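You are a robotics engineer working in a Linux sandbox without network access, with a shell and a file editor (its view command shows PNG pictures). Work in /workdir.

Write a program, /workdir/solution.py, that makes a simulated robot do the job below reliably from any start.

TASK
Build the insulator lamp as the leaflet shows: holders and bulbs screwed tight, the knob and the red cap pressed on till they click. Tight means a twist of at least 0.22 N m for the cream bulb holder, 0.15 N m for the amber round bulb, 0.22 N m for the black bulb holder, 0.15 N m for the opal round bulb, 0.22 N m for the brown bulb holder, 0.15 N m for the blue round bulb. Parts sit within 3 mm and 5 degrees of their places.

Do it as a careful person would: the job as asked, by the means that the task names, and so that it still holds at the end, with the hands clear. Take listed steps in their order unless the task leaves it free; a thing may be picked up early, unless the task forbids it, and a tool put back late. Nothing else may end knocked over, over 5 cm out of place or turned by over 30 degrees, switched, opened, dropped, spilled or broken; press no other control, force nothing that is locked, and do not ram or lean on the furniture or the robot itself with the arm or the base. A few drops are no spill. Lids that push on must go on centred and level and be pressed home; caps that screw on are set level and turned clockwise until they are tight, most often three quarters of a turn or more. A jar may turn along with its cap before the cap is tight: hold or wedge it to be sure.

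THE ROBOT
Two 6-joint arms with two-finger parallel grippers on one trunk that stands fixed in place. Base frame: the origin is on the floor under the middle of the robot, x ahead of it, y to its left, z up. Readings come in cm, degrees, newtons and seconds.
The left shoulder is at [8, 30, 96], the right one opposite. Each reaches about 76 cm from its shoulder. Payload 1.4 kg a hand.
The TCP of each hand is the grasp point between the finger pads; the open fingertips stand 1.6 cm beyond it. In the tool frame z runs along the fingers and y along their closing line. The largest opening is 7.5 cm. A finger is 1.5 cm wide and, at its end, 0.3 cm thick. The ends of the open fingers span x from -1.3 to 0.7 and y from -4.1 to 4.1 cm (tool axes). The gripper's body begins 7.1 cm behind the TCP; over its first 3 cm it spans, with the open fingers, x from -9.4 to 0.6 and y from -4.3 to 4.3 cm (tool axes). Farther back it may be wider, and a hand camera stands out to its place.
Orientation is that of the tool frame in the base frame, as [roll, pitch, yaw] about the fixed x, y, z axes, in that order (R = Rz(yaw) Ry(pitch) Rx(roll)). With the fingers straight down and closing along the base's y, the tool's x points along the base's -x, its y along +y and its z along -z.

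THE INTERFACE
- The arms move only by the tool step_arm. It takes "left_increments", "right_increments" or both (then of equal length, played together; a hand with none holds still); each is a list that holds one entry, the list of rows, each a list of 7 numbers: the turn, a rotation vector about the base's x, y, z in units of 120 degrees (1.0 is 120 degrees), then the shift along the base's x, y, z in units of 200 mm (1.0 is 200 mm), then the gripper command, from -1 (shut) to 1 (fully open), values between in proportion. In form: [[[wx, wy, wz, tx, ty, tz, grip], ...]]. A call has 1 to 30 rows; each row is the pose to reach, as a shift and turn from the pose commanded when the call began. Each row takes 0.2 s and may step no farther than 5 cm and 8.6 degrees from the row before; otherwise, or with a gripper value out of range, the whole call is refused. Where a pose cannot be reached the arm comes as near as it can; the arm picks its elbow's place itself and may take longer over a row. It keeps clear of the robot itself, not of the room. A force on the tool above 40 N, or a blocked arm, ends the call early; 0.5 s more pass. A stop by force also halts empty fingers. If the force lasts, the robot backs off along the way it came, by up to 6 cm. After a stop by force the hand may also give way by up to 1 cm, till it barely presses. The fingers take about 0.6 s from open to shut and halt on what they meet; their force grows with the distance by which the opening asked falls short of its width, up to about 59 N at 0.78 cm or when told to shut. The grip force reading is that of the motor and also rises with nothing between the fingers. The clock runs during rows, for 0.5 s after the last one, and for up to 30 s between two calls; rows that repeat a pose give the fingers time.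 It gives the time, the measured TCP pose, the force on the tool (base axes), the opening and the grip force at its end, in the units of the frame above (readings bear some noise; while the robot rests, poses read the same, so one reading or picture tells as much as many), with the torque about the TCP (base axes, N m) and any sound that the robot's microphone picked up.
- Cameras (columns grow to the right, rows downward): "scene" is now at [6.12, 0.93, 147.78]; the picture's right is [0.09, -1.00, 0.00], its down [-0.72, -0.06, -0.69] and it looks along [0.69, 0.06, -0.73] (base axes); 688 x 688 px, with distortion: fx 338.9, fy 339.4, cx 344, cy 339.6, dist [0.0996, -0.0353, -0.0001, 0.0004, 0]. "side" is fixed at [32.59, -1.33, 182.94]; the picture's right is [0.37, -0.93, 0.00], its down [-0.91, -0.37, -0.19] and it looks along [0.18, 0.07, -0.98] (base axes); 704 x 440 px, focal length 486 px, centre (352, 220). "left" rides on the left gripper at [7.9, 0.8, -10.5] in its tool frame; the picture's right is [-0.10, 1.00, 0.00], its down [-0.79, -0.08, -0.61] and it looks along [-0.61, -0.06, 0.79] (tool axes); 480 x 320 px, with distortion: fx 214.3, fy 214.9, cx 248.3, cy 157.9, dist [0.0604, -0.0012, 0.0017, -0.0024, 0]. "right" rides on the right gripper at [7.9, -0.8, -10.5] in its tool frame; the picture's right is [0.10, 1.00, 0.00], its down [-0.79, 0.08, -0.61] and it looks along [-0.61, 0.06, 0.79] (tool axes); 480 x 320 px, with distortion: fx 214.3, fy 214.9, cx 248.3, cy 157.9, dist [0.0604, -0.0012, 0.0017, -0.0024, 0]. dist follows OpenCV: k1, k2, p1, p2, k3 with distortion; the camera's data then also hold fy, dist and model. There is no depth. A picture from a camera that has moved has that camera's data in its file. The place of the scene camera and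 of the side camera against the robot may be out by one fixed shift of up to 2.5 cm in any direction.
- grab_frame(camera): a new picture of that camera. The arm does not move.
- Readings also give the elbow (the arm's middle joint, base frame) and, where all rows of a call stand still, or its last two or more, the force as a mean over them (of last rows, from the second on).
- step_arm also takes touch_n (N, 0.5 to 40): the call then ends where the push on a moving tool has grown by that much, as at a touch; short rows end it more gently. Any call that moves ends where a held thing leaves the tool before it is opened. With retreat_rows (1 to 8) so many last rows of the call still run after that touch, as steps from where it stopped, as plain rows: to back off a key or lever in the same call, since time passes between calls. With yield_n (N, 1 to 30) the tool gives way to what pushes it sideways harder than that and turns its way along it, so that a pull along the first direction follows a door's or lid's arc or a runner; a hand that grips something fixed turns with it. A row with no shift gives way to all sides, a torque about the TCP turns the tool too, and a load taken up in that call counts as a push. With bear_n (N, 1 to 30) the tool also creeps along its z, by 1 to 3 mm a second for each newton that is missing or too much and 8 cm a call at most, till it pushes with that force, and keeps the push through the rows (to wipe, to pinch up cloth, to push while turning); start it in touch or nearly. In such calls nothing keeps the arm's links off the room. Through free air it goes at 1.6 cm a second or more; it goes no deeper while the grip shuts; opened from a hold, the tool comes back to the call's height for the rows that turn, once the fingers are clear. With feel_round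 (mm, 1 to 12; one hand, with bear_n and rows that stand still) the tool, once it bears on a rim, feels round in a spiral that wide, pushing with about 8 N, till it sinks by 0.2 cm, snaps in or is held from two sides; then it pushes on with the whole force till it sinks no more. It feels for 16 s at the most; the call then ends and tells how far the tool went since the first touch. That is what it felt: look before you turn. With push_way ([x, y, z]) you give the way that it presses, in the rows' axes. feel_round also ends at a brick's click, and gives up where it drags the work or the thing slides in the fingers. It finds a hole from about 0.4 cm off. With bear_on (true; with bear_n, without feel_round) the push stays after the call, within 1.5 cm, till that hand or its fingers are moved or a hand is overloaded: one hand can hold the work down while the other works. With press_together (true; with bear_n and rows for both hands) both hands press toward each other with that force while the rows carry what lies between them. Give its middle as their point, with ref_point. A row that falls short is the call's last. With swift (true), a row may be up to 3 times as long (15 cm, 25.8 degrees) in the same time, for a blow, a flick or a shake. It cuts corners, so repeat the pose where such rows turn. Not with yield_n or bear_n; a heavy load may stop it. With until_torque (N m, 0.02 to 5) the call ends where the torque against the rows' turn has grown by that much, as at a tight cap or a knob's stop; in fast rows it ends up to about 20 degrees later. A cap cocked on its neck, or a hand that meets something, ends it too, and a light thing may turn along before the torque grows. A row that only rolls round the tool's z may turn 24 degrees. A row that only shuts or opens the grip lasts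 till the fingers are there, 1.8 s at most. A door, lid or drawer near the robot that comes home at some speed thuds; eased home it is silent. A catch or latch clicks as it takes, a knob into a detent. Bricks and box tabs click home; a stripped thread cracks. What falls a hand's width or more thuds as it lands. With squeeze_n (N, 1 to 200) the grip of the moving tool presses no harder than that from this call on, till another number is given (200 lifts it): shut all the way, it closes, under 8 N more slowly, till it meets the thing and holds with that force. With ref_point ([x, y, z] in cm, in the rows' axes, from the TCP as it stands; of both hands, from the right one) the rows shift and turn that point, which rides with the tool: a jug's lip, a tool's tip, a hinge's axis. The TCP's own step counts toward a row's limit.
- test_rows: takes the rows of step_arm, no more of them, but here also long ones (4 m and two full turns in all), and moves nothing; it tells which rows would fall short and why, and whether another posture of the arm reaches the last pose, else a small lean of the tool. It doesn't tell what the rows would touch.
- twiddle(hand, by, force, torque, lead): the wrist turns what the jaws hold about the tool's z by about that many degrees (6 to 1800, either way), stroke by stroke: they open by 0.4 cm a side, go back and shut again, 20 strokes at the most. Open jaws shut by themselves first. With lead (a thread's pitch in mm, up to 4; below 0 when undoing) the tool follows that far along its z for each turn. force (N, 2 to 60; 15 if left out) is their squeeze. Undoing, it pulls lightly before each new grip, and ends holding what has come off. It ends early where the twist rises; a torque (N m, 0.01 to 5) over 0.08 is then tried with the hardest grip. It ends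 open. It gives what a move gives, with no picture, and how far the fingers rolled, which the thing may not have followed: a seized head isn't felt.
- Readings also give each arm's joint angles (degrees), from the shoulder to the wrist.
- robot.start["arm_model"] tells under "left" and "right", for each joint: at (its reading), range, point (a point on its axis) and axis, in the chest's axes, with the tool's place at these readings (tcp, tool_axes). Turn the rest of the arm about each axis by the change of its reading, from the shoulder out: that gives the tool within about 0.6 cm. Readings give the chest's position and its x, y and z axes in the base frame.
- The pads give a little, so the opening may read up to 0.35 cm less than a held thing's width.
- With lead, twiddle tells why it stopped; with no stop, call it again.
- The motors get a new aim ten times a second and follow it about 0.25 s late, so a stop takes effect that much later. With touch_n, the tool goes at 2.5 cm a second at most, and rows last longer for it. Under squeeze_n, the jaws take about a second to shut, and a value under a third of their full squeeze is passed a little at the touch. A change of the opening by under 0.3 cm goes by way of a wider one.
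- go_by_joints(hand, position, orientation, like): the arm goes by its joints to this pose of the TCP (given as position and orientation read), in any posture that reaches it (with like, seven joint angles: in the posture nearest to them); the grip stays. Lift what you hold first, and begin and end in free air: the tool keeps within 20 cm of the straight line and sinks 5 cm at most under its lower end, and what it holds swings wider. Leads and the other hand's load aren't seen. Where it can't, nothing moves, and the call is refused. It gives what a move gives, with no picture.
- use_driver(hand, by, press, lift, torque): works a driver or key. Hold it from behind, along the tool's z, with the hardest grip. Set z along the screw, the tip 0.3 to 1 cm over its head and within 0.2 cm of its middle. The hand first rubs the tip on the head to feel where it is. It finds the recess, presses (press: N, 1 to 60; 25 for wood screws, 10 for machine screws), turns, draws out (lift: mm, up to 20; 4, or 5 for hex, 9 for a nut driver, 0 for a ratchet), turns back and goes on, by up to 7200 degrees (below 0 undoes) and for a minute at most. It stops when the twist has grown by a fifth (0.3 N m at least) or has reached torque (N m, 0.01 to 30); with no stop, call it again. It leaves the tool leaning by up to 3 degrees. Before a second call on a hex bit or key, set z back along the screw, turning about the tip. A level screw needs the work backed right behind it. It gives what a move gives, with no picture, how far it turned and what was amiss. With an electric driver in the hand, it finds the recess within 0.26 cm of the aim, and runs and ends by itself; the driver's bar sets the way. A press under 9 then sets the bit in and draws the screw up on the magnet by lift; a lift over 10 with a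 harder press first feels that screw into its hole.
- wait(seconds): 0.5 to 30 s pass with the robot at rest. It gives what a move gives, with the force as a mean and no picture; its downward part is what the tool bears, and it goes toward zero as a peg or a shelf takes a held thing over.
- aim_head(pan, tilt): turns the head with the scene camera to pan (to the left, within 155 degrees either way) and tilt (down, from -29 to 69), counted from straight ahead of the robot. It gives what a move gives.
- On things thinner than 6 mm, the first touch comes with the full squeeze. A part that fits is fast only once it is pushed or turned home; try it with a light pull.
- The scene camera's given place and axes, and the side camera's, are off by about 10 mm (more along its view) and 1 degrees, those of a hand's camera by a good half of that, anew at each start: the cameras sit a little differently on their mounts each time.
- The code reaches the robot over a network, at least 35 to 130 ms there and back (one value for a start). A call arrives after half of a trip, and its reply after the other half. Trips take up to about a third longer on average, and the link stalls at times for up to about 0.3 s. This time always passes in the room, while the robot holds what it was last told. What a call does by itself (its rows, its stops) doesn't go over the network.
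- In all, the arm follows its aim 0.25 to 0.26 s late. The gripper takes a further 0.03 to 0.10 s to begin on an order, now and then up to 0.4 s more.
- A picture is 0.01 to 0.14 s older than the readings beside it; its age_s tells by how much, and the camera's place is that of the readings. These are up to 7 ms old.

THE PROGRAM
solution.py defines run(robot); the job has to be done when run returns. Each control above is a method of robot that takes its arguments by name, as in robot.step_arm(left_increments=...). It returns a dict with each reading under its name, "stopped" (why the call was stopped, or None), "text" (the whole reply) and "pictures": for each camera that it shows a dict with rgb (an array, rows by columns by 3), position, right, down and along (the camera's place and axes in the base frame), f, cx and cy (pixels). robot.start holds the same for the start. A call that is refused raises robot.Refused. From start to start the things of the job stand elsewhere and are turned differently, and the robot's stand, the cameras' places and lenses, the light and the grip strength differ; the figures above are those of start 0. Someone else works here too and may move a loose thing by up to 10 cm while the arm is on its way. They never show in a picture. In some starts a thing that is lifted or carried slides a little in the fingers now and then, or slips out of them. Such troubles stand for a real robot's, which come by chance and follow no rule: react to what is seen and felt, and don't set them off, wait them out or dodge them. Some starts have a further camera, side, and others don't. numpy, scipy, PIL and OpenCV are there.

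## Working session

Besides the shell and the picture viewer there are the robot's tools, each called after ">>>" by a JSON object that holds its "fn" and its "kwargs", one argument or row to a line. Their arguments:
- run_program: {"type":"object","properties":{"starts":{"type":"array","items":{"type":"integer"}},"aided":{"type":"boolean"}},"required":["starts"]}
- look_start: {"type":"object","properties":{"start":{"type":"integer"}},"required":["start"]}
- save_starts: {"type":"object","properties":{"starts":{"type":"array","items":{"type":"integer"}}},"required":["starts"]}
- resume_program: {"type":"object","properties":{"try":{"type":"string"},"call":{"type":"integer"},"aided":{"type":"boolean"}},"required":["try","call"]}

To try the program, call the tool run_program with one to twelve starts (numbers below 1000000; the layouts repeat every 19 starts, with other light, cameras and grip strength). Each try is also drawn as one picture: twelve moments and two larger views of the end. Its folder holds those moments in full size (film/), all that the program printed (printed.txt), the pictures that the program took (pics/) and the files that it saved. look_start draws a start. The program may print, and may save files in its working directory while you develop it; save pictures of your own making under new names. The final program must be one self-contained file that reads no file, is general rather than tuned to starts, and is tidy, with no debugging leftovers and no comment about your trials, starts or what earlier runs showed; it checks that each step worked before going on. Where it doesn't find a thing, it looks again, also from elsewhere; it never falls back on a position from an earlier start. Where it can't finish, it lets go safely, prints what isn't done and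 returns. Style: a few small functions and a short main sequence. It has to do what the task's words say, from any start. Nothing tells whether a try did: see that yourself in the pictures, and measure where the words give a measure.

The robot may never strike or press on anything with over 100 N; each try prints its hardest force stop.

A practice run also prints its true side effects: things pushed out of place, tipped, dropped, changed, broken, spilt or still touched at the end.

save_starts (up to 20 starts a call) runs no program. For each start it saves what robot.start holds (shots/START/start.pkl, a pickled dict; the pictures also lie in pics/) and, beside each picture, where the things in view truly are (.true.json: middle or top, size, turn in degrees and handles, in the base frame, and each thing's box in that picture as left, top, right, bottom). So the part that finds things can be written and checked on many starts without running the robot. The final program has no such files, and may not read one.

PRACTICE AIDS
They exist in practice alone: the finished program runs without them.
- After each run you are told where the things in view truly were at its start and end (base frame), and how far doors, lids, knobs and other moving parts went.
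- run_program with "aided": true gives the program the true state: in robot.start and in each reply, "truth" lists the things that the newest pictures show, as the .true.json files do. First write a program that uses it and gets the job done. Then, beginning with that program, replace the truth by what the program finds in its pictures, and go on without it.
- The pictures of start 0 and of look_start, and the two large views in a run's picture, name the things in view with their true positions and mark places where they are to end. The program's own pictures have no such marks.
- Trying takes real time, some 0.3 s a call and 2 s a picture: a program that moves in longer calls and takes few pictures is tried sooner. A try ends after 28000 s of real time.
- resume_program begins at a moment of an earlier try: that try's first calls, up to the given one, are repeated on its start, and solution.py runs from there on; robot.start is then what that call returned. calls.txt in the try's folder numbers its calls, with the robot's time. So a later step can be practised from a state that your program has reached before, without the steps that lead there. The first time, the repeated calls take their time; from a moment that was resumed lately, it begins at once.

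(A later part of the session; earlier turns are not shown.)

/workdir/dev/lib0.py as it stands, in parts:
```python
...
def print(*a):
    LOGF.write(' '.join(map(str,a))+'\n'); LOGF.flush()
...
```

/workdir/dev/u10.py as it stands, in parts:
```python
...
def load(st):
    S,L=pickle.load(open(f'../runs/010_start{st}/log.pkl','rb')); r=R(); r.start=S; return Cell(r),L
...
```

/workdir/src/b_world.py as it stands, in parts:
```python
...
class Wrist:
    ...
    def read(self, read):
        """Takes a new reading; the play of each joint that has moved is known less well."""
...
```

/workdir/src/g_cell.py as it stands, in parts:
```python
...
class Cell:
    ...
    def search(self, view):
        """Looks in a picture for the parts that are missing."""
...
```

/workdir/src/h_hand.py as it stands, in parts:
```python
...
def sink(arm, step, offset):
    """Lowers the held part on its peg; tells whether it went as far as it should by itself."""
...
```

```bash
cd /workdir && cat > dev/cl.py <<'E'
"compact log: cl.py run_dir [from_step to_step]"
import sys,re
L=open(sys.argv[1]+'/dbg.txt').read().split('\n'); a,b=(int(sys.argv[2]),int(sys.argv[3])) if len(sys.argv)>3 else (0,99)
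k=-1; out=''; held=None; sink=None; st=[]
def sq(s): return re.sub(r'\s+',' ',s).replace('[ ','[').replace(' ]',']')
for l in L:
    if l.startswith('======'): k=int(l.split()[1])
    if not a<=k<=b: continue
    if not l.startswith('  stroke') and not l.startswith('  at') and st: out+='\n   strokes '+' '.join(st); st=[]
    if l.startswith('CHECK'): m=l.split(); out+=f'\n== {m[1]} #{m[3]} t{float(m[5]):.0f}'
    elif l.startswith(('PICK','TIGHTEN','SET')): out+='\n '+sq(l)
    elif l.startswith('FIT'): out+='\n  FIT '+sq(l.split(')')[1])
    elif l.startswith('  held'): held=l
    elif l.startswith('  lined'):
        m=re.search(r'#(\d+) q (\S+).*?(err(\[.*?\]) tilt (\d+).*base err(\[.*?\]))?[^\[\]]*$',held)
        import numpy as np
        m2=re.search(r'err\[(.*?)\] tilt (\d+).*base err\[(.*?)\]',held)
        out+=f' #{m[1]} q{m[2][:4]}'
        if m2: out+=' rel%s t%s'%(np.round(np.array(m2[1].split(),float)[:2]-np.array(m2[3].split(),float),2),m2[2])
    elif l.startswith('    sink'): sink=l
    elif l.startswith('  stroke'): m=l.split(); st.append(m[1][1:]+('!' if m[6]=='True' else ''))
    elif l.startswith(('TROUBLE','FAILED','END','   #','  SLID','  tight','  doubt','  find','  pull','Traceback')) or 'Error' in l: out+=' | '+sq(l)[:110]
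    if sink and not l.startswith('    sink'): out+=' '+sq(sink.split(']')[0])+']'; sink=None
print(out)
E
python dev/cl.py runs/013_start22
```

```text
== 0 #29 t53
 PICK red cap left [26.57 28.66 74.] cost 1.03 tilt 0 yaw -65
  FIT  [0. 0.] cost 3.51 tilt -0 yaw 40 #44 q0.94  sink 0.20 [0.07 -0. 0.59] |  #53 > heard: snap
== 1 #58 t85
 PICK black knob right [41.84 -11.44 74.] cost 1.04 tilt 30 yaw 5
  FIT  [0. 0.] cost 1.74 tilt 30 yaw 40 #75 q0.82  sink 0.30 [0.01 0. 1.16]
  FIT  [0. 0.] cost 1.85 tilt 31 yaw 40 #87 q0.91  sink 0.30 [0.44 0.28 1.27]
  FIT  [-0.15 0.] cost 1.88 tilt 31 yaw 40 #102 q0.89  sink 0.30 [-0.01 0.08 1.19]
  FIT  [0.15 0.] cost 1.92 tilt 31 yaw 40 #116 q0.90  sink 0.30 [0.2 0.2 1.27]
  FIT  [0. 0.15] cost 1.94 tilt 31 yaw 40 #130 q0.90  sink 0.30 [0.41 0.46 1.3 ]
  FIT  [0. -0.15] cost 1.95 tilt 31 yaw 40 #142 q0.87  sink 0.30 [0.06 0.02 1.09]
 SET DOWN black knob [38. 4. 74.] cost 1.96
 PICK black knob left [38.2 3.77 74.] cost 1.03 tilt 30 yaw -35
  FIT  [0. 0.] cost 2.23 tilt 30 yaw -30 #177 q0.95 |  #181 > heard: snap  sink 0.30 [-0.05 0.02 0.37]
== 2 #186 t217
 PICK brass cup left [37.15 31.07 74.] cost 1.00 tilt 10 yaw 5
  FIT  [0. 0.] cost 1.50 tilt 10 yaw -10 #200 q0.80 rel[0.07 0.02] t0  sink -0.10 [-0.01 0.07 0.02]
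== 3 #211 t246
 PICK brass cup left [57.72 39.7 74.] cost 1.45 tilt 50 yaw 5 | TROUBLE brass cup the brass cup is not between the fingers
 PICK brass cup left [36.65 41.11 74.] cost 1.75 tilt 50 yaw 63
  FIT  [0. 0.] cost 2.49 tilt 49 yaw -35 #238 q0.74 rel[0.03 0.04] t1  sink -0.10 [-0. -0.03 0.03]
== 4 #248 t293
 PICK brass cup left [58.03 39.7 74.] cost 1.95 tilt 35 yaw -64
  FIT  [0. 0.] cost 2.73 tilt 34 yaw -30 #264 q0.59 rel[ 0.18 -0.1 ] t1  sink -0.10 [0.03 -0.03 -0.07]
== 5 #274 t326
 PICK brown insulator left [44.79 50.32 74.] cost 0.04 tilt 30 yaw 30
  FIT  [0. 0.] cost 0.01 tilt 30 yaw -10 #288 q0.71 rel[-0.04  0.08] t1  sink 3.60 [0. 0.02 4.28]
  FIT  [0. 0.] cost 0.01 tilt 31 yaw -10 #303 q0.77 rel[-0.07  0.11] t1  sink -0.10 [-0.05 -0. 0.02]
== 6 #315 t371
 PICK white insulator left [46.77 32.81 74.] cost 0.11 tilt 30 yaw 7
  FIT  [0. 0.] cost 0.13 tilt 30 yaw -20 #329 q0.55 rel[-0.18  0.13] t2  sink 9.05 [0.08 0.01 9.58]
  FIT  [0. 0.] cost 0.26 tilt 32 yaw -20 #341 q0.53 rel[-0.16  0.14] t1  sink -0.10 [-0.06 0.09 0.16]
== 7 #353 t411
 PICK copper sleeve left [37.76 11.48 74.] cost 0.35 tilt 30 yaw -25
  FIT  [0. 0.] cost 1.00 tilt 31 yaw -35 #367 q0.74 rel[0.13 0.01] t1  sink -0.10 [-0.03 -0.11 0.04]
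== 8 #379 t440
 PICK steel collar left [59.31 10.82 74.] cost 2.14 tilt 30 yaw -77
  FIT  [0. 0.] cost 1.54 tilt 31 yaw -20 #397 q0.75 rel[ 0.09 -0.03] t1  sink -0.10 [0.01 0.01 0.02]
== 9 #410 t476
 PICK white insulator left [57.05 30.16 74.] cost 0.15 tilt 30 yaw 16
  FIT  [0. 0.] cost 0.02 tilt 30 yaw -35 #424 q0.57 rel[0.01 0.05] t2  sink 3.60 [0.09 -0.07 4.38]
  FIT  [0. 0.] cost 0.02 tilt 32 yaw -35 #438 q0.52 rel[-0.01  0.03] t0 |  SLID  sink 3.60 [0.31 0. 4.25]
  FIT  [-0.15 0.] cost 0.02 tilt 41 yaw -35 #452 q0.61 rel[-0.06  0.02] t2  sink 3.60 [0.21 -0.01 4.29]
  FIT  [0.15 0.] cost 0.02 tilt 41 yaw -35 #465 q0.59 rel[-0.01  0.07] t2  sink 4.05 [0.09 -0.13 4.57]
  FIT  [0. 0.15] cost 0.02 tilt 43 yaw -35 #478 q0.64 rel[0.   0.08] t0  sink -0.10 [-0.04 -0.06 0.04]
== 10 #488 t547
 PICK green insulator left [32.07 13.55 74.] cost 0.16 tilt 30 yaw -46
  FIT  [0. 0.] cost 0.02 tilt 30 yaw -20 #502 q0.59 rel[0.09 0.02] t1  sink -0.10 [0.04 -0.01 -0.03]
== 11 #512 t575
 PICK cream holder left [31.13 6.25 74.] cost 0.09 tilt 30 yaw -53
  FIT  [0. 0.] cost 0.09 tilt 31 yaw 10 #526 q0.67 rel[-0.03  0.03] t1  sink 0.35 [-0.09 0. 0.66] |  pull 0.08086685887937506 #534 t602 F[0.8 -1.5 -8.1] T[0.07 -0.42 0.03] w3.74 g43.5
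 TIGHTEN cream holder left cost 2.07 150 tilt 30 yaw 65
   strokes 148 150 148 148 148 148 148 148 149 103! 5!
== 12 #627 t767
 PICK black holder left [40.61 -22.22 74.] cost 0.14 tilt 40 yaw -54
  FIT  [0. 0.] cost 0.10 tilt 40 yaw -0 #645 q0.76 rel[ 0.21 -0.01] t1  sink 0.35 [0.01 0.03 0.47] |  pull 0.02416537818339748 #652 t800 F[-0.2 -0.9 -5.6] T[-0.02 -0.35 0.08] w3.68 g43.5
 TIGHTEN black holder left cost 2.31 140 tilt 30 yaw 45
   strokes 140 139 139 138 139 138 138 139 139 139 53! 4!
== 13 #752 t973
 PICK brown holder right [31.52 -33.85 74.] cost 0.40 tilt 30 yaw 50
  FIT  [0. 0.] cost 0.10 tilt 30 yaw 55 #767 q0.73 rel[0.19 0.06] t1  sink 0.35 [0.06 0.11 0.42] |  pull 0.015218783846492556 #774 t1006 F[-2.1 -1.8 -4.2] T[0.22 -0.27 0.01] w3.65 g43.4
 TIGHTEN brown holder right cost 2.49 130 tilt 50 yaw 100
   strokes 129 129 129 129 129 129 129 129 129 129 129 34! 7!
== 14 #877 t1180
 PICK amber bulb left [31.96 -25.35 74.] cost 0.03 tilt 35 yaw -63
  FIT  [0. 0.] cost 0.07 tilt 34 yaw 10 #897 q0.78 rel[0.24 0.1 ] t0  sink 0.80 [0.14 -0. 1.01] |  pull 0.0940333477613251 #907 t1227 F[1.5 -0.5 -6.8] T[-0.11 -0.13 -0.01] w4.38 g44.3
 TIGHTEN amber bulb left cost 2.16 150 tilt 30 yaw 65
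   strokes 150 148 148 148 149 121! 3!
== 15 #969 t1334
 PICK opal bulb right [58.86 -32.86 74.] cost 0.03 tilt 50 yaw -4
  FIT  [0. 0.] cost 0.14 tilt 49 yaw 60 #984 q0.68 rel[ 0.15 -0.14] t1  sink 0.80 [0.17 0.11 1.93]
  FIT  [0. 0.] cost 0.14 tilt 49 yaw 60 #998 q0.70 rel[ 0.2  -0.08] t1  sink 0.80 [0.11 -0. 1.03] |  pull -0.0029593639263509885 #1012 t1383 F[1.8 0.9 -4.8] T[0.07 0. 0.05] w4.41 g43.5
 TIGHTEN opal bulb left cost 2.69 130 tilt 50 yaw 40
   strokes 129 129 129 129 129 129 105! 3!
== 16 #1085 t1505
 PICK blue bulb right [32.73 -3.04 74.] cost 0.01 tilt 30 yaw 45
  FIT  [0. 0.] cost 0.26 tilt 31 yaw 55 #1102 q0.80 rel[0.18 0.07] t0  sink 0.80 [0.01 0.27 0.85] |  pull 0.09758951721235576 #1114 t1545 F[-0.2 -0.3 -4.] T[0.1 -0.05 -0.02] w4.38 g43.5
 TIGHTEN blue bulb right cost 2.61 120 tilt 50 yaw 95
   strokes 119 119 118 119 119 118 118 33! 3!
== end #1191 t1666 | END 1673.5 real 2956
```

```bash
cd /workdir && python dev/cl.py runs/013_start23 | cut -c1-330; python dev/cl.py runs/013_start25
```

```text
== 0 #29 t54
 PICK red cap left [36.86 2.47 74.] cost 1.34 tilt 15 yaw -10
  FIT  [0. 0.] cost 4.10 tilt 15 yaw 22 #45 q0.89  sink 0.20 [0.06 0.05 0.12] |  #56 > heard: snap
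== 1 #61 t90
 PICK black knob left [38.95 -8.56 74.] cost 0.85 tilt 15 yaw -54 | TROUBLE black knob the black knob is not where it was
 PICK black knob right [38.98 -8.59 74.] cost 1.11 tilt 30 yaw 61 | TROUBLE black knob the black knob is not between the fingers
 PICK black knob right [38.89 -8.63 74.] cost 2.19 tilt 25 yaw -68
  FIT  [0. 0.] cost 1.63 tilt 24 yaw 42 #95 q0.92  sink 0.30 [0.26 0.22 1.27]
  FIT  [0. 0.] cost 1.73 tilt 25 yaw 32 #108 q0.90 |  #115 > heard: snap  sink 0.30 [-0.1 -0.19 0.34]
== 2 #120 t174
 PICK brass cup left [48.62 49.04 74.] cost 1.08 tilt 15 yaw 25
  FIT  [0. 0.] cost 1.35 tilt 14 yaw -13 #139 q0.82 rel[ 0.12 -0.01] t1  sink -0.10 [0.04 0.03 -0.03]
== 3 #150 t215
 PICK brass cup left [29.61 9.49 74.] cost 1.76 tilt 50 yaw -84
  FIT  [0. 0.] cost 1.79 tilt 49 yaw -42 #164 q0.76 rel[0.05 0.08] t1  sink 9.80 [0.01 -0.05 10.51]
  FIT  [0. 0.] cost 1.61 tilt 49 yaw -42 #181 q0.77 rel[0.09 0.04] t1  sink 10.65 [0.26 0. 11.22]
  FIT  [-0.15 0.] cost 1.61 tilt 49 yaw -42 #194 q0.76 rel[0.03 0.07] t1  sink 9.80 [0.16 -0.05 10.55]
  FIT  [0.15 0.] cost 1.56 tilt 50 yaw -42 #211 q0.77 rel[0.06 0.18] t1  sink 10.25 [0.42 -0.14 10.8 ]
  FIT  [0. 0.15] cost 1.55 tilt 50 yaw -42 #224 q0.75 rel[0.08 0.15] t1  sink -0.10 [0.04 -0.02 0.01]
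== 4 #235 t298
 PICK brass cup left [33.66 35.57 74.] cost 1.60 tilt 35 yaw 41
  FIT  [0. 0.] cost 2.00 tilt 37 yaw -37 #249 q0.62 rel[0.09 0.01] t1  sink 7.60 [0.12 0.11 8.39]
  FIT  [0. 0.] cost 2.08 tilt 36 yaw -37 #263 q0.62 rel[0.15 0.07] t1  sink -0.10 [0.01 -0.06 0.11]
== 5 #275 t343
 PICK brown insulator left [61.33 32.46 74.] cost 0.01 tilt 30 yaw 1
  FIT  [0. 0.] cost 0.01 tilt 31 yaw -12 #291 q0.75 rel[0.01 0.11] t1  sink -0.10 [-0.03 0.03 0.01]
== 6 #301 t373
 PICK white insulator left [36.21 42.99 74.] cost 0.04 tilt 30 yaw 20 | TROUBLE white insulator the white insulator is not where it was |  doubt white insulator [36.24 42.98 74.] 0.06 0.04
 PICK white insulator left [38.19 50.88 74.] cost 0.33 tilt 30 yaw -10
  FIT  [0. 0.] cost 0.19 tilt 32 yaw -22 #321 q0.55 rel[0.04 0.13] t2 |  SLID  sink 8.60 [0.28 0.02 9.37]
  FIT  [0. 0.] cost 0.08 tilt 41 yaw -22 #336 q0.54 rel[-0.2   0.22] t4  sink 9.05 [0.31 -0.18 9.79]
  FIT  [-0.15 0.] cost 0.09 tilt 41 yaw -22 #352 q0.56 rel[-0.15  0.2 ] t3  sink 9.05 [0.42 -0.22 9.71]
  FIT  [0.15 0.] cost 0.09 tilt 41 yaw -22 #366 q0.60 rel[-0.08  0.19] t0  sink 9.05 [0.45 -0.15 9.65]
  FIT  [0. 0.15] cost 0.09 tilt 41 yaw -22 #378 q0.55 rel[-0.02  0.21] t3  sink 9.05 [0.13 -0.03 9.59]
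  FIT  [0. -0.15] cost 0.10 tilt 43 yaw -22 #393 q0.61 rel[-0.01  0.1 ] t1  sink 9.05 [0.28 -0.06 9.64]
 SET DOWN white insulator [36. 10. 74.] cost 0.05
 PICK white insulator left [36.16 9.7 74.] cost 0.02 tilt 30 yaw -35
  FIT  [0. 0.] cost 0.31 tilt 31 yaw -22 #427 q0.58 rel[-0.09  0.11] t2  sink 9.05 [0.02 0.09 9.62]
  FIT  [0. 0.] cost 0.35 tilt 32 yaw -22 #439 q0.57 rel[-0.15  0.11] t3  sink 8.60 [-0.11 -0.02 9.46]
  FIT  [-0.15 0.] cost 0.33 tilt 32 yaw -22 #455 q0.56 rel[-0.1   0.16] t3  sink 9.05 [0.07 -0.02 9.57]
  FIT  [0.15 0.] cost 0.31 tilt 32 yaw -22 #469 q0.58 rel[-0.1   0.13] t3  sink 9.05 [0.14 -0. 9.75]
  FIT  [0. 0.15] cost 0.29 tilt 32 yaw -22 #481 q0.57 rel[-0.09  0.16] t3  sink 8.60 [-0.02 0.02 9.48]
  FIT  [0. -0.15] cost 0.29 tilt 32 yaw -22 #494 q0.57 rel[-0.04  0.24] t3  sink 9.05 [0.13 -0.02 9.74]
 SET DOWN white insulator [36. 10. 74.] cost 0.02
 PICK white insulator left [36.09 9.9 74.] cost 0.02 tilt 30 yaw -30
  FIT  [0. 0.] cost 0.18 tilt 32 yaw -22 #531 q0.59 rel[-0.12  0.16] t2  sink 9.05 [0.09 -0.07 9.71]
  FIT  [0. 0.] cost 0.22 tilt 32 yaw -22 #544 q0.58 rel[-0.09  0.09] t2  sink 9.05 [0.07 0. 9.72]
  FIT  [-0.15 0.] cost 0.22 tilt 32 yaw -22 #560 q0.58 rel[-0.14  0.11] t3 |  SLID  sink -0.10 [-0.04 -0.01 0.41]
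  FIT  [0.15 0.] cost 0.08 tilt 31 yaw -22 #579 q0.52 rel[-0.12  0.16] t2  sink 9.05 [0.18 -0.07 9.72]
  FIT  [0. 0.15] cost 0.08 tilt 32 yaw -22 #592 q0.52 rel[-0.11  0.21] t2  sink 8.60 [-0.11 -0.1 9.46]
  FIT  [0. -0.15] cost 0.08 tilt 31 yaw -22 #605 q0.56 rel[-0.05  0.22] t2  sink 9.05 [0.12 0.02 9.74]
 SET DOWN white insulator [36. 10. 74.] cost 0.02 |  SLID
 PICK white insulator left [36.2 9.85 74.] cost 0.02 tilt 30 yaw -30
  FIT  [0. 0.] cost 0.18 tilt 32 yaw -22 #637 q0.54 rel[-0.12  0.15] t2  sink 9.05 [0.02 -0.02 9.68]
  FIT  [0. 0.] cost 0.21 tilt 33 yaw -22 #650 q0.60 rel[-0.07  0.23] t3  sink 9.05 [0.28 -0.07 9.71]
  FIT  [-0.15 0.] cost 0.22 tilt 33 yaw -22 #664 q0.58 rel[-0.1   0.15] t3 |  SLID  sink -0.10 [-0.01 -0.03 0.47]
  FIT  [0.15 0.] cost 0.07 tilt 31 yaw -22 #679 q0.52 rel[-0.08  0.19] t2  sink 9.05 [0.07 -0.04 9.77]
  FIT  [0. 0.15] cost 0.07 tilt 32 yaw -22 #691 q0.58 rel[-0.14  0.15] t2  sink 9.05 [0.02 0.01 9.6 ]
  FIT  [0. -0.15] cost 0.07 tilt 32 yaw -22 #704 q0.52 rel[-0.12  0.15] t2  sink 9.05 [0.02 -0.01 9.77]
 SET DOWN white insulator [36. 10. 74.] cost 0.02 | TROUBLE white insulator the white insulator does not go on
 PICK white insulator left [36.22 9.92 74.] cost 0.02 tilt 30 yaw -30
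  FIT  [0. 0.] cost 0.10 tilt 30 yaw -23 #742 q0.51 rel[-0.05  0.11] t0  sink 8.60 [-0.01 0.02 9.4 ]
  FIT  [0. 0.] cost 0.10 tilt 30 yaw -22 #755 q0.52 rel[-0.03  0.09] t1  sink -0.10 [0. 0.04 0.1 ]
== 7 #767 t849
 PICK copper sleeve left [40. 34.62 74.] cost 0.56 tilt 30 yaw 29
  FIT  [0. 0.] cost 0.89 tilt 30 yaw -37 #783 q0.75 rel[-0.02  0.07] t1  sink -0.10 [0.05 0.02 0.14]
== 8 #795 t883
 PICK steel collar left [34.11 26.4 74.] cost 1.20 tilt 20 yaw -5
  FIT  [0. 0.] cost 1.94 tilt 21 yaw -22 #809 q0.75 rel[0.06 0.12] t1  sink 0.60 [-0.03 -0.12 1.19]
  FIT  [0. 0.] cost 2.17 tilt 18 yaw -22 #823 q0.74 rel[0.1  0.11] t2  sink -0.10 [0.03 0. 0.07]
== 9 #833 t926
 PICK white insulator left [28.89 46.22 74.] cost 0.47 tilt 30 yaw -14
  FIT  [0. 0.] cost 0.03 tilt 32 yaw -32 #847 q0.62 rel[-0.02  0.1 ] t2  sink 3.60 [0.02 0.05 4.45]
  FIT  [0. 0.] cost 0.03 tilt 32 yaw -32 #860 q0.61 rel[-0.06  0.11] t2 |  SLID  sink 3.60 [0.15 -0.13 4.41]
  FIT  [-0.15 0.] cost 0.03 tilt 38 yaw -32 #873 q0.64 rel[-0.1   0.14] t3  sink 4.05 [0.04 -0.09 4.6 ]
  FIT  [0.15 0.] cost 0.04 tilt 38 yaw -32 #887 q0.64 rel[-0.13  0.2 ] t2  sink 4.05 [0.25 -0.14 4.71]
  FIT  [0. 0.15] cost 0.03 tilt 38 yaw -32 #899 q0.63 rel[-0.12  0.06] t2  sink 4.05 [-0.04 0.04 4.56]
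  FIT  [0. -0.15] cost 0.04 tilt 39 yaw -32 #912 q0.64 rel[-0.14  0.13] t2  sink 4.05 [-0.06 0.07 4.69]
 SET DOWN white insulator [36. 2. 74.] cost 1.75
 PICK white insulator left [36.33 1.78 74.] cost 0.34 tilt 30 yaw -10
  FIT  [0. 0.] cost 0.03 tilt 32 yaw -33 #951 q0.60 rel[-0.06  0.12] t2  sink 4.05 [0.12 -0.03 4.74]
  FIT  [0. 0.] cost 0.03 tilt 32 yaw -32 #965 q0.60 rel[-0.09  0.14] t3  sink 4.05 [0.11 -0.11 4.72]
  FIT  [-0.15 0.] cost 0.03 tilt 33 yaw -32 #978 q0.61 rel[-0.05  0.08] t3 |  SLID  sink 3.60 [0.21 -0.07 4.43]
  FIT  [0.15 0.] cost 0.03 tilt 37 yaw -32 #991 q0.65 rel[-0.03  0.2 ] t2  sink 4.05 [0.22 -0.1 4.72]
  FIT  [0. 0.15] cost 0.03 tilt 37 yaw -32 #1005 q0.64 rel[-0.1  0.2] t3  sink 4.05 [-0.04 0.04 4.55]
  FIT  [0. -0.15] cost 0.03 tilt 38 yaw -32 #1018 q0.64 rel[-0.14  0.18] t3  sink 4.05 [0.42 -0.19 4.73]
 SET DOWN white insulator [36. 2. 74.] cost 1.67
 PICK white insulator left [36.21 1.79 74.] cost 0.37 tilt 30 yaw -15
  FIT  [0. 0.] cost 0.03 tilt 32 yaw -33 #1058 q0.64 rel[-0.14  0.13] t3  sink 4.05 [-0.06 0.01 4.6 ]
  FIT  [0. 0.] cost 0.03 tilt 32 yaw -32 #1070 q0.64 rel[-0.13  0.13] t3  sink 4.05 [0.09 -0.05 4.69]
  FIT  [-0.15 0.] cost 0.03 tilt 32 yaw -32 #1082 q0.64 rel[-0.11  0.08] t3  sink 3.60 [-0.04 -0. 4.34]
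  FIT  [0.15 0.] cost 0.03 tilt 33 yaw -32 #1098 q0.65 rel[-0.06  0.18] t2  sink 4.05 [0.33 -0.2 4.7 ]
  FIT  [0. 0.15] cost 0.03 tilt 34 yaw -32 #1110 q0.65 rel[-0.06  0.09] t1 |  SLID  sink 3.60 [0.16 -0.01 4.42]
  FIT  [0. -0.15] cost 0.04 tilt 38 yaw -37 #1124 q0.70 rel[-0.05  0.1 ] t1  sink 4.05 [0.17 -0.14 4.68]
 SET DOWN white insulator [36. 2. 74.] cost 1.46
 PICK white insulator left [36.19 1.78 74.] cost 0.38 tilt 30 yaw -15
  FIT  [0. 0.] cost 0.03 tilt 31 yaw -32 #1160 q0.65 rel[-0.11  0.18] t2  sink 4.05 [0.06 -0.21 4.62]
  FIT  [0. 0.] cost 0.03 tilt 32 yaw -32 #1172 q0.63 rel[-0.08  0.15] t1 |  SLID  sink 3.60 [0.21 -0.16 4.38]
  FIT  [-0.15 0.] cost 0.03 tilt 41 yaw -32 #1187 q0.66 rel[-0.07  0.13] t3  sink 4.05 [0.07 -0.07 4.55]
  FIT  [0.15 0.] cost 0.04 tilt 41 yaw -32 #1201 q0.67 rel[-0.04  0.2 ] t2  sink 4.05 [0.42 -0.24 4.68]
  FIT  [0. 0.15] cost 0.04 tilt 41 yaw -32 #1214 q0.66 rel[-0.05  0.16] t2  sink 4.05 [0.11 -0.15 4.57]
  FIT  [0. -0.15] cost 0.04 tilt 42 yaw -32 #1228 q0.66 rel[0.   0.09] t1  sink 4.05 [0.23 -0.19 4.65]
 SET DOWN white insulator [36. 2. 74.] cost 1.28 | TROUBLE white insulator the white insulator does not go on
 PICK white insulator left [36.2 1.82 74.] cost 0.37 tilt 30 yaw -15
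  FIT  [0. 0.] cost 0.03 tilt 32 yaw -33 #1265 q0.65 rel[-0.13  0.14] t2  sink 4.05 [-0.01 0.02 4.62]
  FIT  [0. 0.] cost 0.03 tilt 33 yaw -32 #1278 q0.64 rel[-0.06  0.14] t3 |  SLID  sink 4.05 [0.21 -0.14 4.67]
  FIT  [-0.15 0.] cost 0.03 tilt 36 yaw -32 #1291 q0.68 rel[-0.16  0.13] t3  sink 4.05 [0.31 -0.17 4.67]
  FIT  [0.15 0.] cost 0.03 tilt 37 yaw -32 #1304 q0.68 rel[-0.09  0.11] t1  sink 4.05 [0.3 -0.19 4.67]
  FIT  [0. 0.15] cost 0.03 tilt 38 yaw -32 #1316 q0.67 rel[-0.04  0.12] t2  sink -0.10 [-0.08 -0.07 0.07]
== 10 #1330 t1409
 PICK green insulator left [45.9 34.12 74.] cost 0.07 tilt 30 yaw 7
  FIT  [0. 0.] cost 0.01 tilt 30 yaw -22 #1344 q0.69 rel[0.1  0.03] t1  sink -0.10 [0.03 -0.06 0. ]
== 11 #1354 t1438
 PICK cream holder left [34.56 -14.39 74.] cost 0.46 tilt 30 yaw -30
  FIT  [0. 0.] cost 0.10 tilt 31 yaw 8 #1368 q0.68 rel[-0.01  0.  ] t1  sink 0.35 [-0.12 0.03 0.34] |  pull 0.028837907063063994 #1376 t1469 F[2.1 -0.8 -7.5] T[-0.04 -0.16 0.05] w3.75 g42.6
 TIGHTEN cream holder left cost 2.14 150 tilt 30 yaw 63
   strokes 149 149 149 149 150 149 149 149 149 91! 4!
== 12 #1459 t1625
 PICK black holder right [34.99 -32.77 74.] cost 0.37 tilt 40 yaw 35
  FIT  [0. 0.] cost 0.19 tilt 40 yaw 63 #1476 q0.75 rel[0.15 0.19] t1  sink 0.35 [0.1 0.1 0.45] |  pull 0.10277760077494236 #1487 t1665 F[-0.5 -0.2 -4.2] T[0.31 -0.16 0.] w3.72 g43.8
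 TIGHTEN black holder left cost 2.60 140 tilt 40 yaw 47
   strokes 140 140 140 140 141 140 140 139 139 140 36! 4!
== 13 #1593 t1851
 PICK brown holder right [62.06 -5.32 74.] cost 0.07 tilt 35 yaw 24
  FIT  [0. 0.] cost 0.10 tilt 35 yaw 58 #1609 q0.75 rel[0.06 0.1 ] t1  sink 0.35 [0.1 -0.05 0.47] |  pull 0.052730872758914415 #1616 t1885 F[1. 0.3 -5.7] T[0.07 -0.22 0.03] w3.67 g42.1
 TIGHTEN brown holder right cost 2.43 130 tilt 40 yaw 102
   strokes 130 130 129 129 129 130 130 131 129 129 129 10! 4!
== 14 #1731 t2073
 PICK amber bulb right [56.11 -28.91 74.] cost 0.13 tilt 60 yaw 19
  FIT  [0. 0.] cost 1.25 tilt 59 yaw 67 #1745 q0.80 rel[ 0.21 -0.14] t1  sink 0.80 [0.03 0.16 1.87]
  FIT  [0. 0.] cost 1.35 tilt 59 yaw 66 #1761 q0.83 rel[ 0.22 -0.02] t2  sink 0.80 [-0.02 -0.09 0.9 ] |  pull 0.03486965875376313 #1774 t2123 F[1.2 0.4 -5.] T[-0.06 -0.03 0.01] w4.37 g43.5
 TIGHTEN amber bulb left cost 2.57 130 tilt 30 yaw 52
   strokes 130 130 130 130 130 130 79! 3!
== 15 #1842 t2240
 PICK opal bulb left [29.21 -7.88 74.] cost 0.12 tilt 30 yaw -64
  FIT  [0. 0.] cost 0.28 tilt 29 yaw -2 #1858 q0.72 rel[-0.02  0.12] t1  sink 0.80 [-0.18 -0.04 1.01] |  pull 0.029768817105122025 #1868 t2275 F[-2.1 -1. -5.2] T[0.2 -0.21 -0.01] w4.4 g43.4
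 TIGHTEN opal bulb left cost 2.55 130 tilt 50 yaw 43
   strokes 130 130 130 130 130 130 80! 4!
== 16 #1948 t2398
 PICK blue bulb right [28.01 0.04 74.] cost 0.12 tilt 30 yaw 69
  FIT  [0. 0.] cost 0.15 tilt 31 yaw 57 #1966 q0.79 rel[0.   0.03] t1  sink 0.80 [-0.05 0.11 0.84] |  pull 0.046155458261566196 #1975 t2439 F[-0.3 -0.3 -3.9] T[0.2 0.02 -0.02] w4.4 g43.4
 TIGHTEN blue bulb right cost 2.55 130 tilt 50 yaw 102
   strokes 129 130 128 130 130 129 88! 2!
== end #2049 t2560 | END 2568.0 real 4392

== 0 #29 t53
 PICK red cap left [51.81 28.12 74.] cost 1.13 tilt 30 yaw -0
  FIT  [0. 0.] cost 4.11 tilt 30 yaw -10 #47 q0.86  sink 0.20 [0.05 0.04 0.53] |  #59 > heard: snap
== 1 #64 t94
 PICK black knob left [43.83 -15.37 74.] cost 1.36 tilt 40 yaw 1 | TROUBLE black knob the black knob is not where it was |  doubt black knob [43.76 -15.39 74.] 0.11 0.05
 PICK black knob right [48.97 -13.18 74.] cost 1.64 tilt 50 yaw 40 |  tight travel -0.0 of -0.0
  FIT  [0. 0.] cost 1.51 tilt 54 yaw 35 |  SLID #86 q0.73 |  SLID  sink 1.00 [0.13 0.13 1.73]
  FIT  [0. 0.] cost 1.29 tilt 53 yaw 35 #98 q0.87  sink 0.30 [0.12 0.09 0.89]
  FIT  [-0.15 0.] cost 1.28 tilt 52 yaw 35 #112 q0.90  sink 0.30 [0.25 0.18 0.99]
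  FIT  [0.15 0.] cost 1.26 tilt 52 yaw 35 #125 q0.90  sink 0.30 [0.24 0.16 0.84]
  FIT  [0. 0.15] cost 1.25 tilt 52 yaw 35 #137 q0.89  sink 0.30 [0.23 0.1 0.85]
  FIT  [0. -0.15] cost 1.25 tilt 52 yaw 35 #150 q0.90  sink 0.30 [0.25 0.15 0.92]
 SET DOWN black knob [44. -2. 74.] cost 1.47 |  SLID
 PICK black knob right [43.66 -2.31 74.] cost 1.69 tilt 50 yaw 15
  FIT  [0. 0.] cost 2.16 tilt 49 yaw 35 #185 q0.76  sink 0.30 [0.39 0.2 1.15]
  FIT  [0. 0.] cost 2.17 tilt 50 yaw 35 #197 q0.80  sink 0.30 [0.19 0.17 1.16]
  FIT  [-0.15 0.] cost 2.23 tilt 50 yaw 35 #211 q0.86  sink 0.30 [0.34 0.23 1.19]
  FIT  [0.15 0.] cost 2.21 tilt 50 yaw 35 #223 q0.78  sink 0.30 [0.28 0.17 1.26]
  FIT  [0. 0.15] cost 2.22 tilt 51 yaw 35 #237 q0.80  sink 0.30 [0.32 0.25 1.19]
  FIT  [0. -0.15] cost 2.20 tilt 51 yaw 35 #249 q0.81  sink 0.30 [0.51 0.32 1.26]
 SET DOWN black knob [44. -2. 74.] cost 3.03
 PICK black knob left [44.65 -1.57 74.] cost 2.32 tilt 30 yaw -50 | TROUBLE black knob the black knob is not between the fingers |  doubt amber bulb [44.4 -8.76 74.] 0.24 0.21
 PICK black knob right [44.85 -1.52 74.] cost 2.20 tilt 15 yaw 75 | TROUBLE black knob the black knob is not between the fingers | FAILED 1
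== end #286 t350 |  doubt black holder [41.58 3.5 74.] 0.23 0.22 | END 358.8 real 485
```

```bash
cd /workdir && cat dev/vw.py | head -30; ls runs/013_start23/pics | head -5; ls runs/013_start23/pics | wc -l; python - <<'E'
import cv2,numpy as np
def crop(p): 
    im=cv2.imread(p); return im[150:560,270:690]
ims=[crop('runs/013_start23/v%d.jpg'%n) for n in (427,951,291)]+[crop('runs/013_start21/v156.jpg'),crop('runs/013_start22/v75.jpg'),crop('runs/013_start25/v185.jpg')]
cv2.imwrite('/tmp/a.png',np.vstack([np.hstack(ims[:3]),np.hstack(ims[3:])]))
E
```

```text
import cv2,numpy as np,pickle,glob
def load(n):
    return pickle.load(open(glob.glob(f'/workdir/runs/{n:03d}_*/log.pkl')[0],'rb'))
def sheet(ims,cols,out='/workdir/v/a.png',s=1,flip=False,labels=None):
    o=[]
    for k,a in enumerate(ims):
        a=np.ascontiguousarray(a[::-1,::-1] if flip else a)
        a=cv2.resize(a,None,fx=s,fy=s,interpolation=cv2.INTER_CUBIC if s>1 else cv2.INTER_AREA)
        if labels: cv2.putText(a,str(labels[k]),(3,14),0,.5,(255,0,255),1,cv2.LINE_AA)
        o.append(a)
    H=max(a.shape[0] for a in o);W=max(a.shape[1] for a in o)
    o=[np.pad(a,((0,H-a.shape[0]),(0,W-a.shape[1]),(0,0))) for a in o]
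    while len(o)%cols:o.append(o[0]*0)
    cv2.imwrite(out,np.vstack([np.hstack(o[i:i+cols]) for i in range(0,len(o),cols)])[:,:,::-1])
000_left.json
000_left.png
000_right.json
000_right.png
000_scene.json
1020
```

View /tmp/a.png

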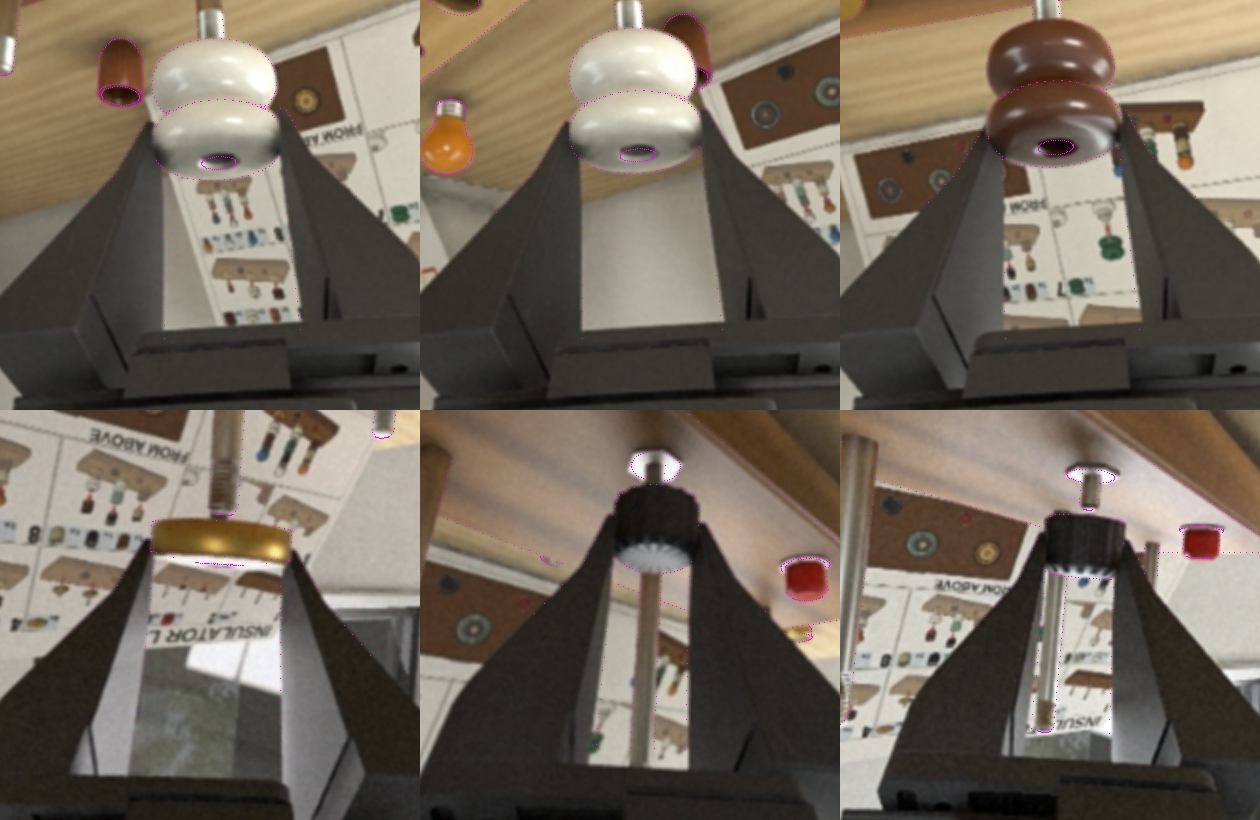

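```bash
cd /workdir && grep -B1 -A0 "TROUBLE" runs/013_start2[235]/dbg.txt | grep look | cut -c1-170; sed -n '/====== 1 /,$p' runs/013_start25/dbg.txt | grep -vE "sink|lined|FIT" | cut -c1-170 | awk 'NR<12 || /SET|PICK|down|look|at \[|SLID|tight|TROUBLE/'
```

```text
runs/013_start22/dbg.txt-  look #218 None [58.08 39.68 74.  ] err[0.48 0.18 0.  ] tilt 0 z 74.0 base err[ 0.05 -0.06]  n0
runs/013_start23/dbg.txt-  look #63 None [38.95 -8.56 74.  ]   n0
runs/013_start23/dbg.txt-  look #73 None [38.89 -8.63 74.  ]  bb84 n10
runs/013_start23/dbg.txt-  look #303 q 0.06 m 0.02 s 1.00 [36.23 42.98 74.  ] err[-1.47 -5.12 -0.  ] tilt 0 z 74.0 base err[-0.33 -0.22] bi82 bc70 bb53 n6
runs/013_start23/dbg.txt-  look #722 q 0.73 m 0.72 s 1.00 [36.2   9.92 74.  ] err[-0.4  -0.08 -0.  ] tilt 0 z 74.0 base err[-0.41 -0.15] bk82 bb65 bc70 bc42 rc89 bi80 bc4
runs/013_start23/dbg.txt-  look #1247 q 0.71 m 0.71 s 1.00 [36.19  1.82 74.  ] err[-0.31 -0.08 -0.  ] tilt 0 z 74.0 base err[-0.39 -0.09] cs70 bc40 bk61 bb49 n11
runs/013_start25/dbg.txt-  look #66 q 0.08 m 0.03 s 1.00 [ 43.76 -15.4   74.  ]  bb70 rc79 n9
runs/013_start25/dbg.txt-  look #275 None [44.85 -1.53 74.  ]   n4
runs/013_start25/dbg.txt-  look #286 None [44.9  -1.48 74.  ]  bb72 n4
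====== 1 Step(name='black knob', peg='dimmer', seat=0.15) real 115
CHECKPOINT 1 call 64 clock 94.0
PICK black knob left [ 43.83 -15.37  74.  ] cost 1.36 tilt 40 yaw 1
  look #66 q 0.08 m 0.03 s 1.00 [ 43.76 -15.4   74.  ]  bb70 rc79 n9
TROUBLE black knob the black knob is not where it was
  doubt black knob [ 43.76 -15.39  74.  ] 0.11 0.05
  found black knob [ 48.97 -13.18  74.  ]
PICK black knob right [ 48.97 -13.18  74.  ] cost 1.64 tilt 50 yaw 40
  tight travel -0.0 of -0.0
  look #72 q 0.95 m 0.52 s 1.00 [ 49.03 -13.28  74.  ]  bb80 rc92 n15
  at [-0.1  -0.05 -0.03] 0.96 #77 t122 F[-0.3 -0.5  0.8] T[ 0.   -0.01  0.02] w4.09 g0.0
  SLID
  SLID
SET DOWN black knob [44. -2. 74.] cost 1.47
  SLID
  down [43.92 -2.13 74.08] [-0.23 -0.05] [-0.51  1.28  0.2  -0.31 -0.12 -0.63] #164 t204 F[-0.4 -1.5  0.6] T[0.03 0.05 0.  ] w2.41 g51.6
  look #168 q 0.74 m 0.34 s 1.00 [43.66 -2.31 74.  ]  bb73 n11
PICK black knob right [43.66 -2.31 74.  ] cost 1.69 tilt 50 yaw 15
  look #170 q 0.80 m 0.28 s 1.00 [43.63 -2.32 74.  ]  bb67 n12
  at [-0.07  0.07  0.02] 0.75 #176 t217 F[ 0.7  0.8 -0.6] T[ 0.    0.04 -0.01] w4.12 g0.1
SET DOWN black knob [44. -2. 74.] cost 3.03
  down [44.41 -1.62 74.15] [-0.59 -0.17] [-0.98  1.92  0.15 -0.51 -0.31 -0.76] #263 t300 F[-0.7 -0.8  2.8] T[ 0.    0.03 -0.01] w2.41 g51.8
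  look #267 q 0.82 m 0.32 s 1.00 [44.65 -1.57 74.  ]  bb69 n10
PICK black knob left [44.65 -1.57 74.  ] cost 2.32 tilt 30 yaw -50
  look #270 q 0.93 m 0.86 s 0.56 [44.85 -1.55 74.  ]  bb52 n9
  look #275 None [44.85 -1.53 74.  ]   n4
TROUBLE black knob the black knob is not between the fingers
PICK black knob right [44.85 -1.52 74.  ] cost 2.20 tilt 15 yaw 75
  look #281 q 0.92 m 0.89 s 0.45 [44.9  -1.48 74.  ]  bb74 rc50 n10
  look #286 None [44.9  -1.48 74.  ]  bb72 n4
TROUBLE black knob the black knob is not between the fingers
```

```bash
cd /workdir && python - <<'E'
import cv2,numpy as np
def ld(r,n): 
    im=cv2.resize(cv2.imread(f'runs/013_start{r}/v{n}.jpg')[:520],None,fx=.45,fy=.45,interpolation=cv2.INTER_AREA); cv2.putText(im,f'{r}/{n}',(4,14),0,.5,(255,0,255),1); return im
ims=[ld(22,218),ld(23,63),ld(23,73),ld(25,72),ld(25,168),ld(25,267),ld(25,270),ld(25,275),ld(25,286)]
cv2.imwrite('/tmp/a.png',np.vstack([np.hstack(ims[i:i+3]) for i in (0,3,6)]))
E
```

```text
(no output)
```

View /tmp/a.png

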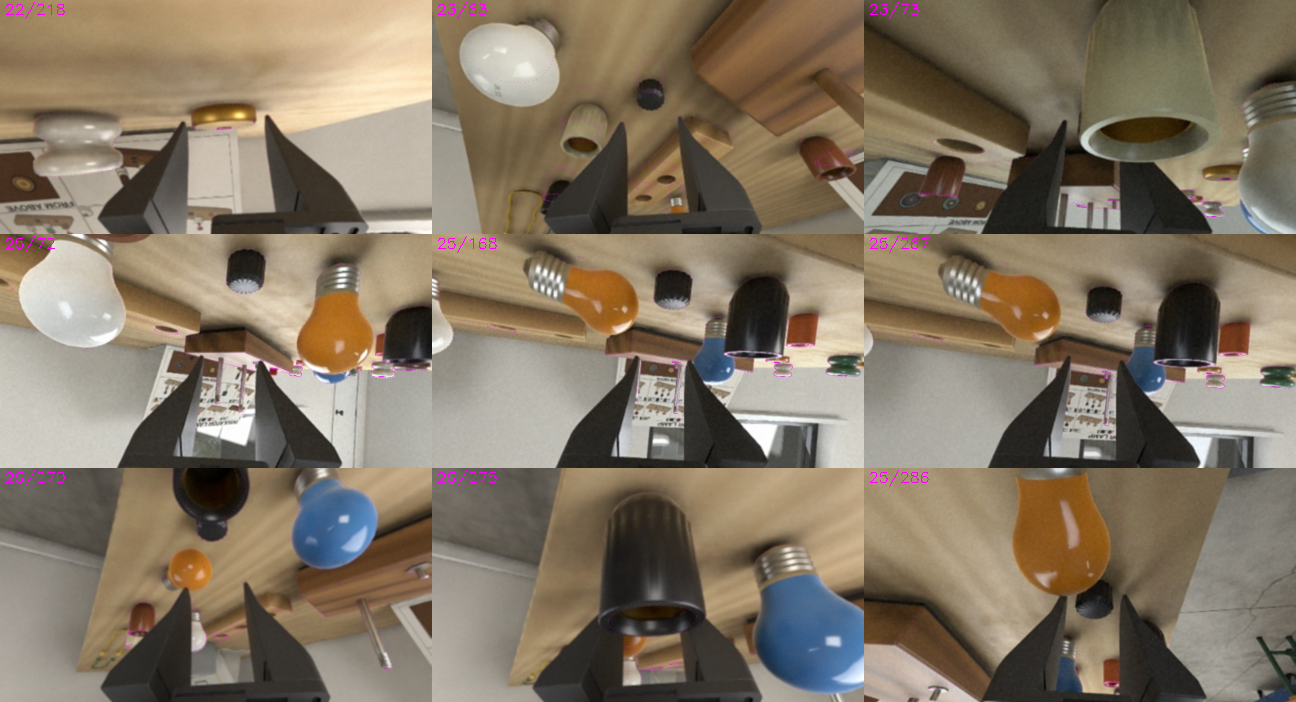

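```bash
cd /workdir && ls runs/013_start25/pics | sed -n '40,60p' | tr '\n' ' '; cat runs/013_start25/pics/$(ls runs/013_start25/pics | grep right.json | sed -n 8p); echo; grep -n "heard" runs/013_start25/dbg.txt; python - <<'E'
import json,glob
for f in sorted(glob.glob('/workdir/runs/013_start25/pics/*.true.json')):
    T=json.load(open(f)); T=T if isinstance(T,list) else T.get('things',T)
    for t in T:
        if 'amber' in t['name']: print(f[-28:],t['centre'],t['tilt'])
E
cp solution.py runs/sol013.py
```

```text
051_left.png 053_left.json 053_left.png 056_left.json 056_left.png 058_left.json 058_left.png 079_left.json 079_left.png 082_left.json 082_left.png 087_scene.json 087_scene.png 090_right.json 090_right.png 094_right.json 094_right.png 099_right.json 099_right.png 101_right.json 101_right.png {"position": [39.68, -23.02, 82.7], "right": [-0.7052, 0.7062, -0.0632], "down": [-0.0145, 0.0747, 0.9971], "along": [0.7089, 0.704, -0.0424], "f": 214.3, "cx": 248.3, "cy": 157.9, "fy": 214.9, "dist": [0.0604, -0.0012, 0.0017, -0.0024, 0], "model": "radial", "age_s": 0.032}
50:   #59 > heard: snap
```

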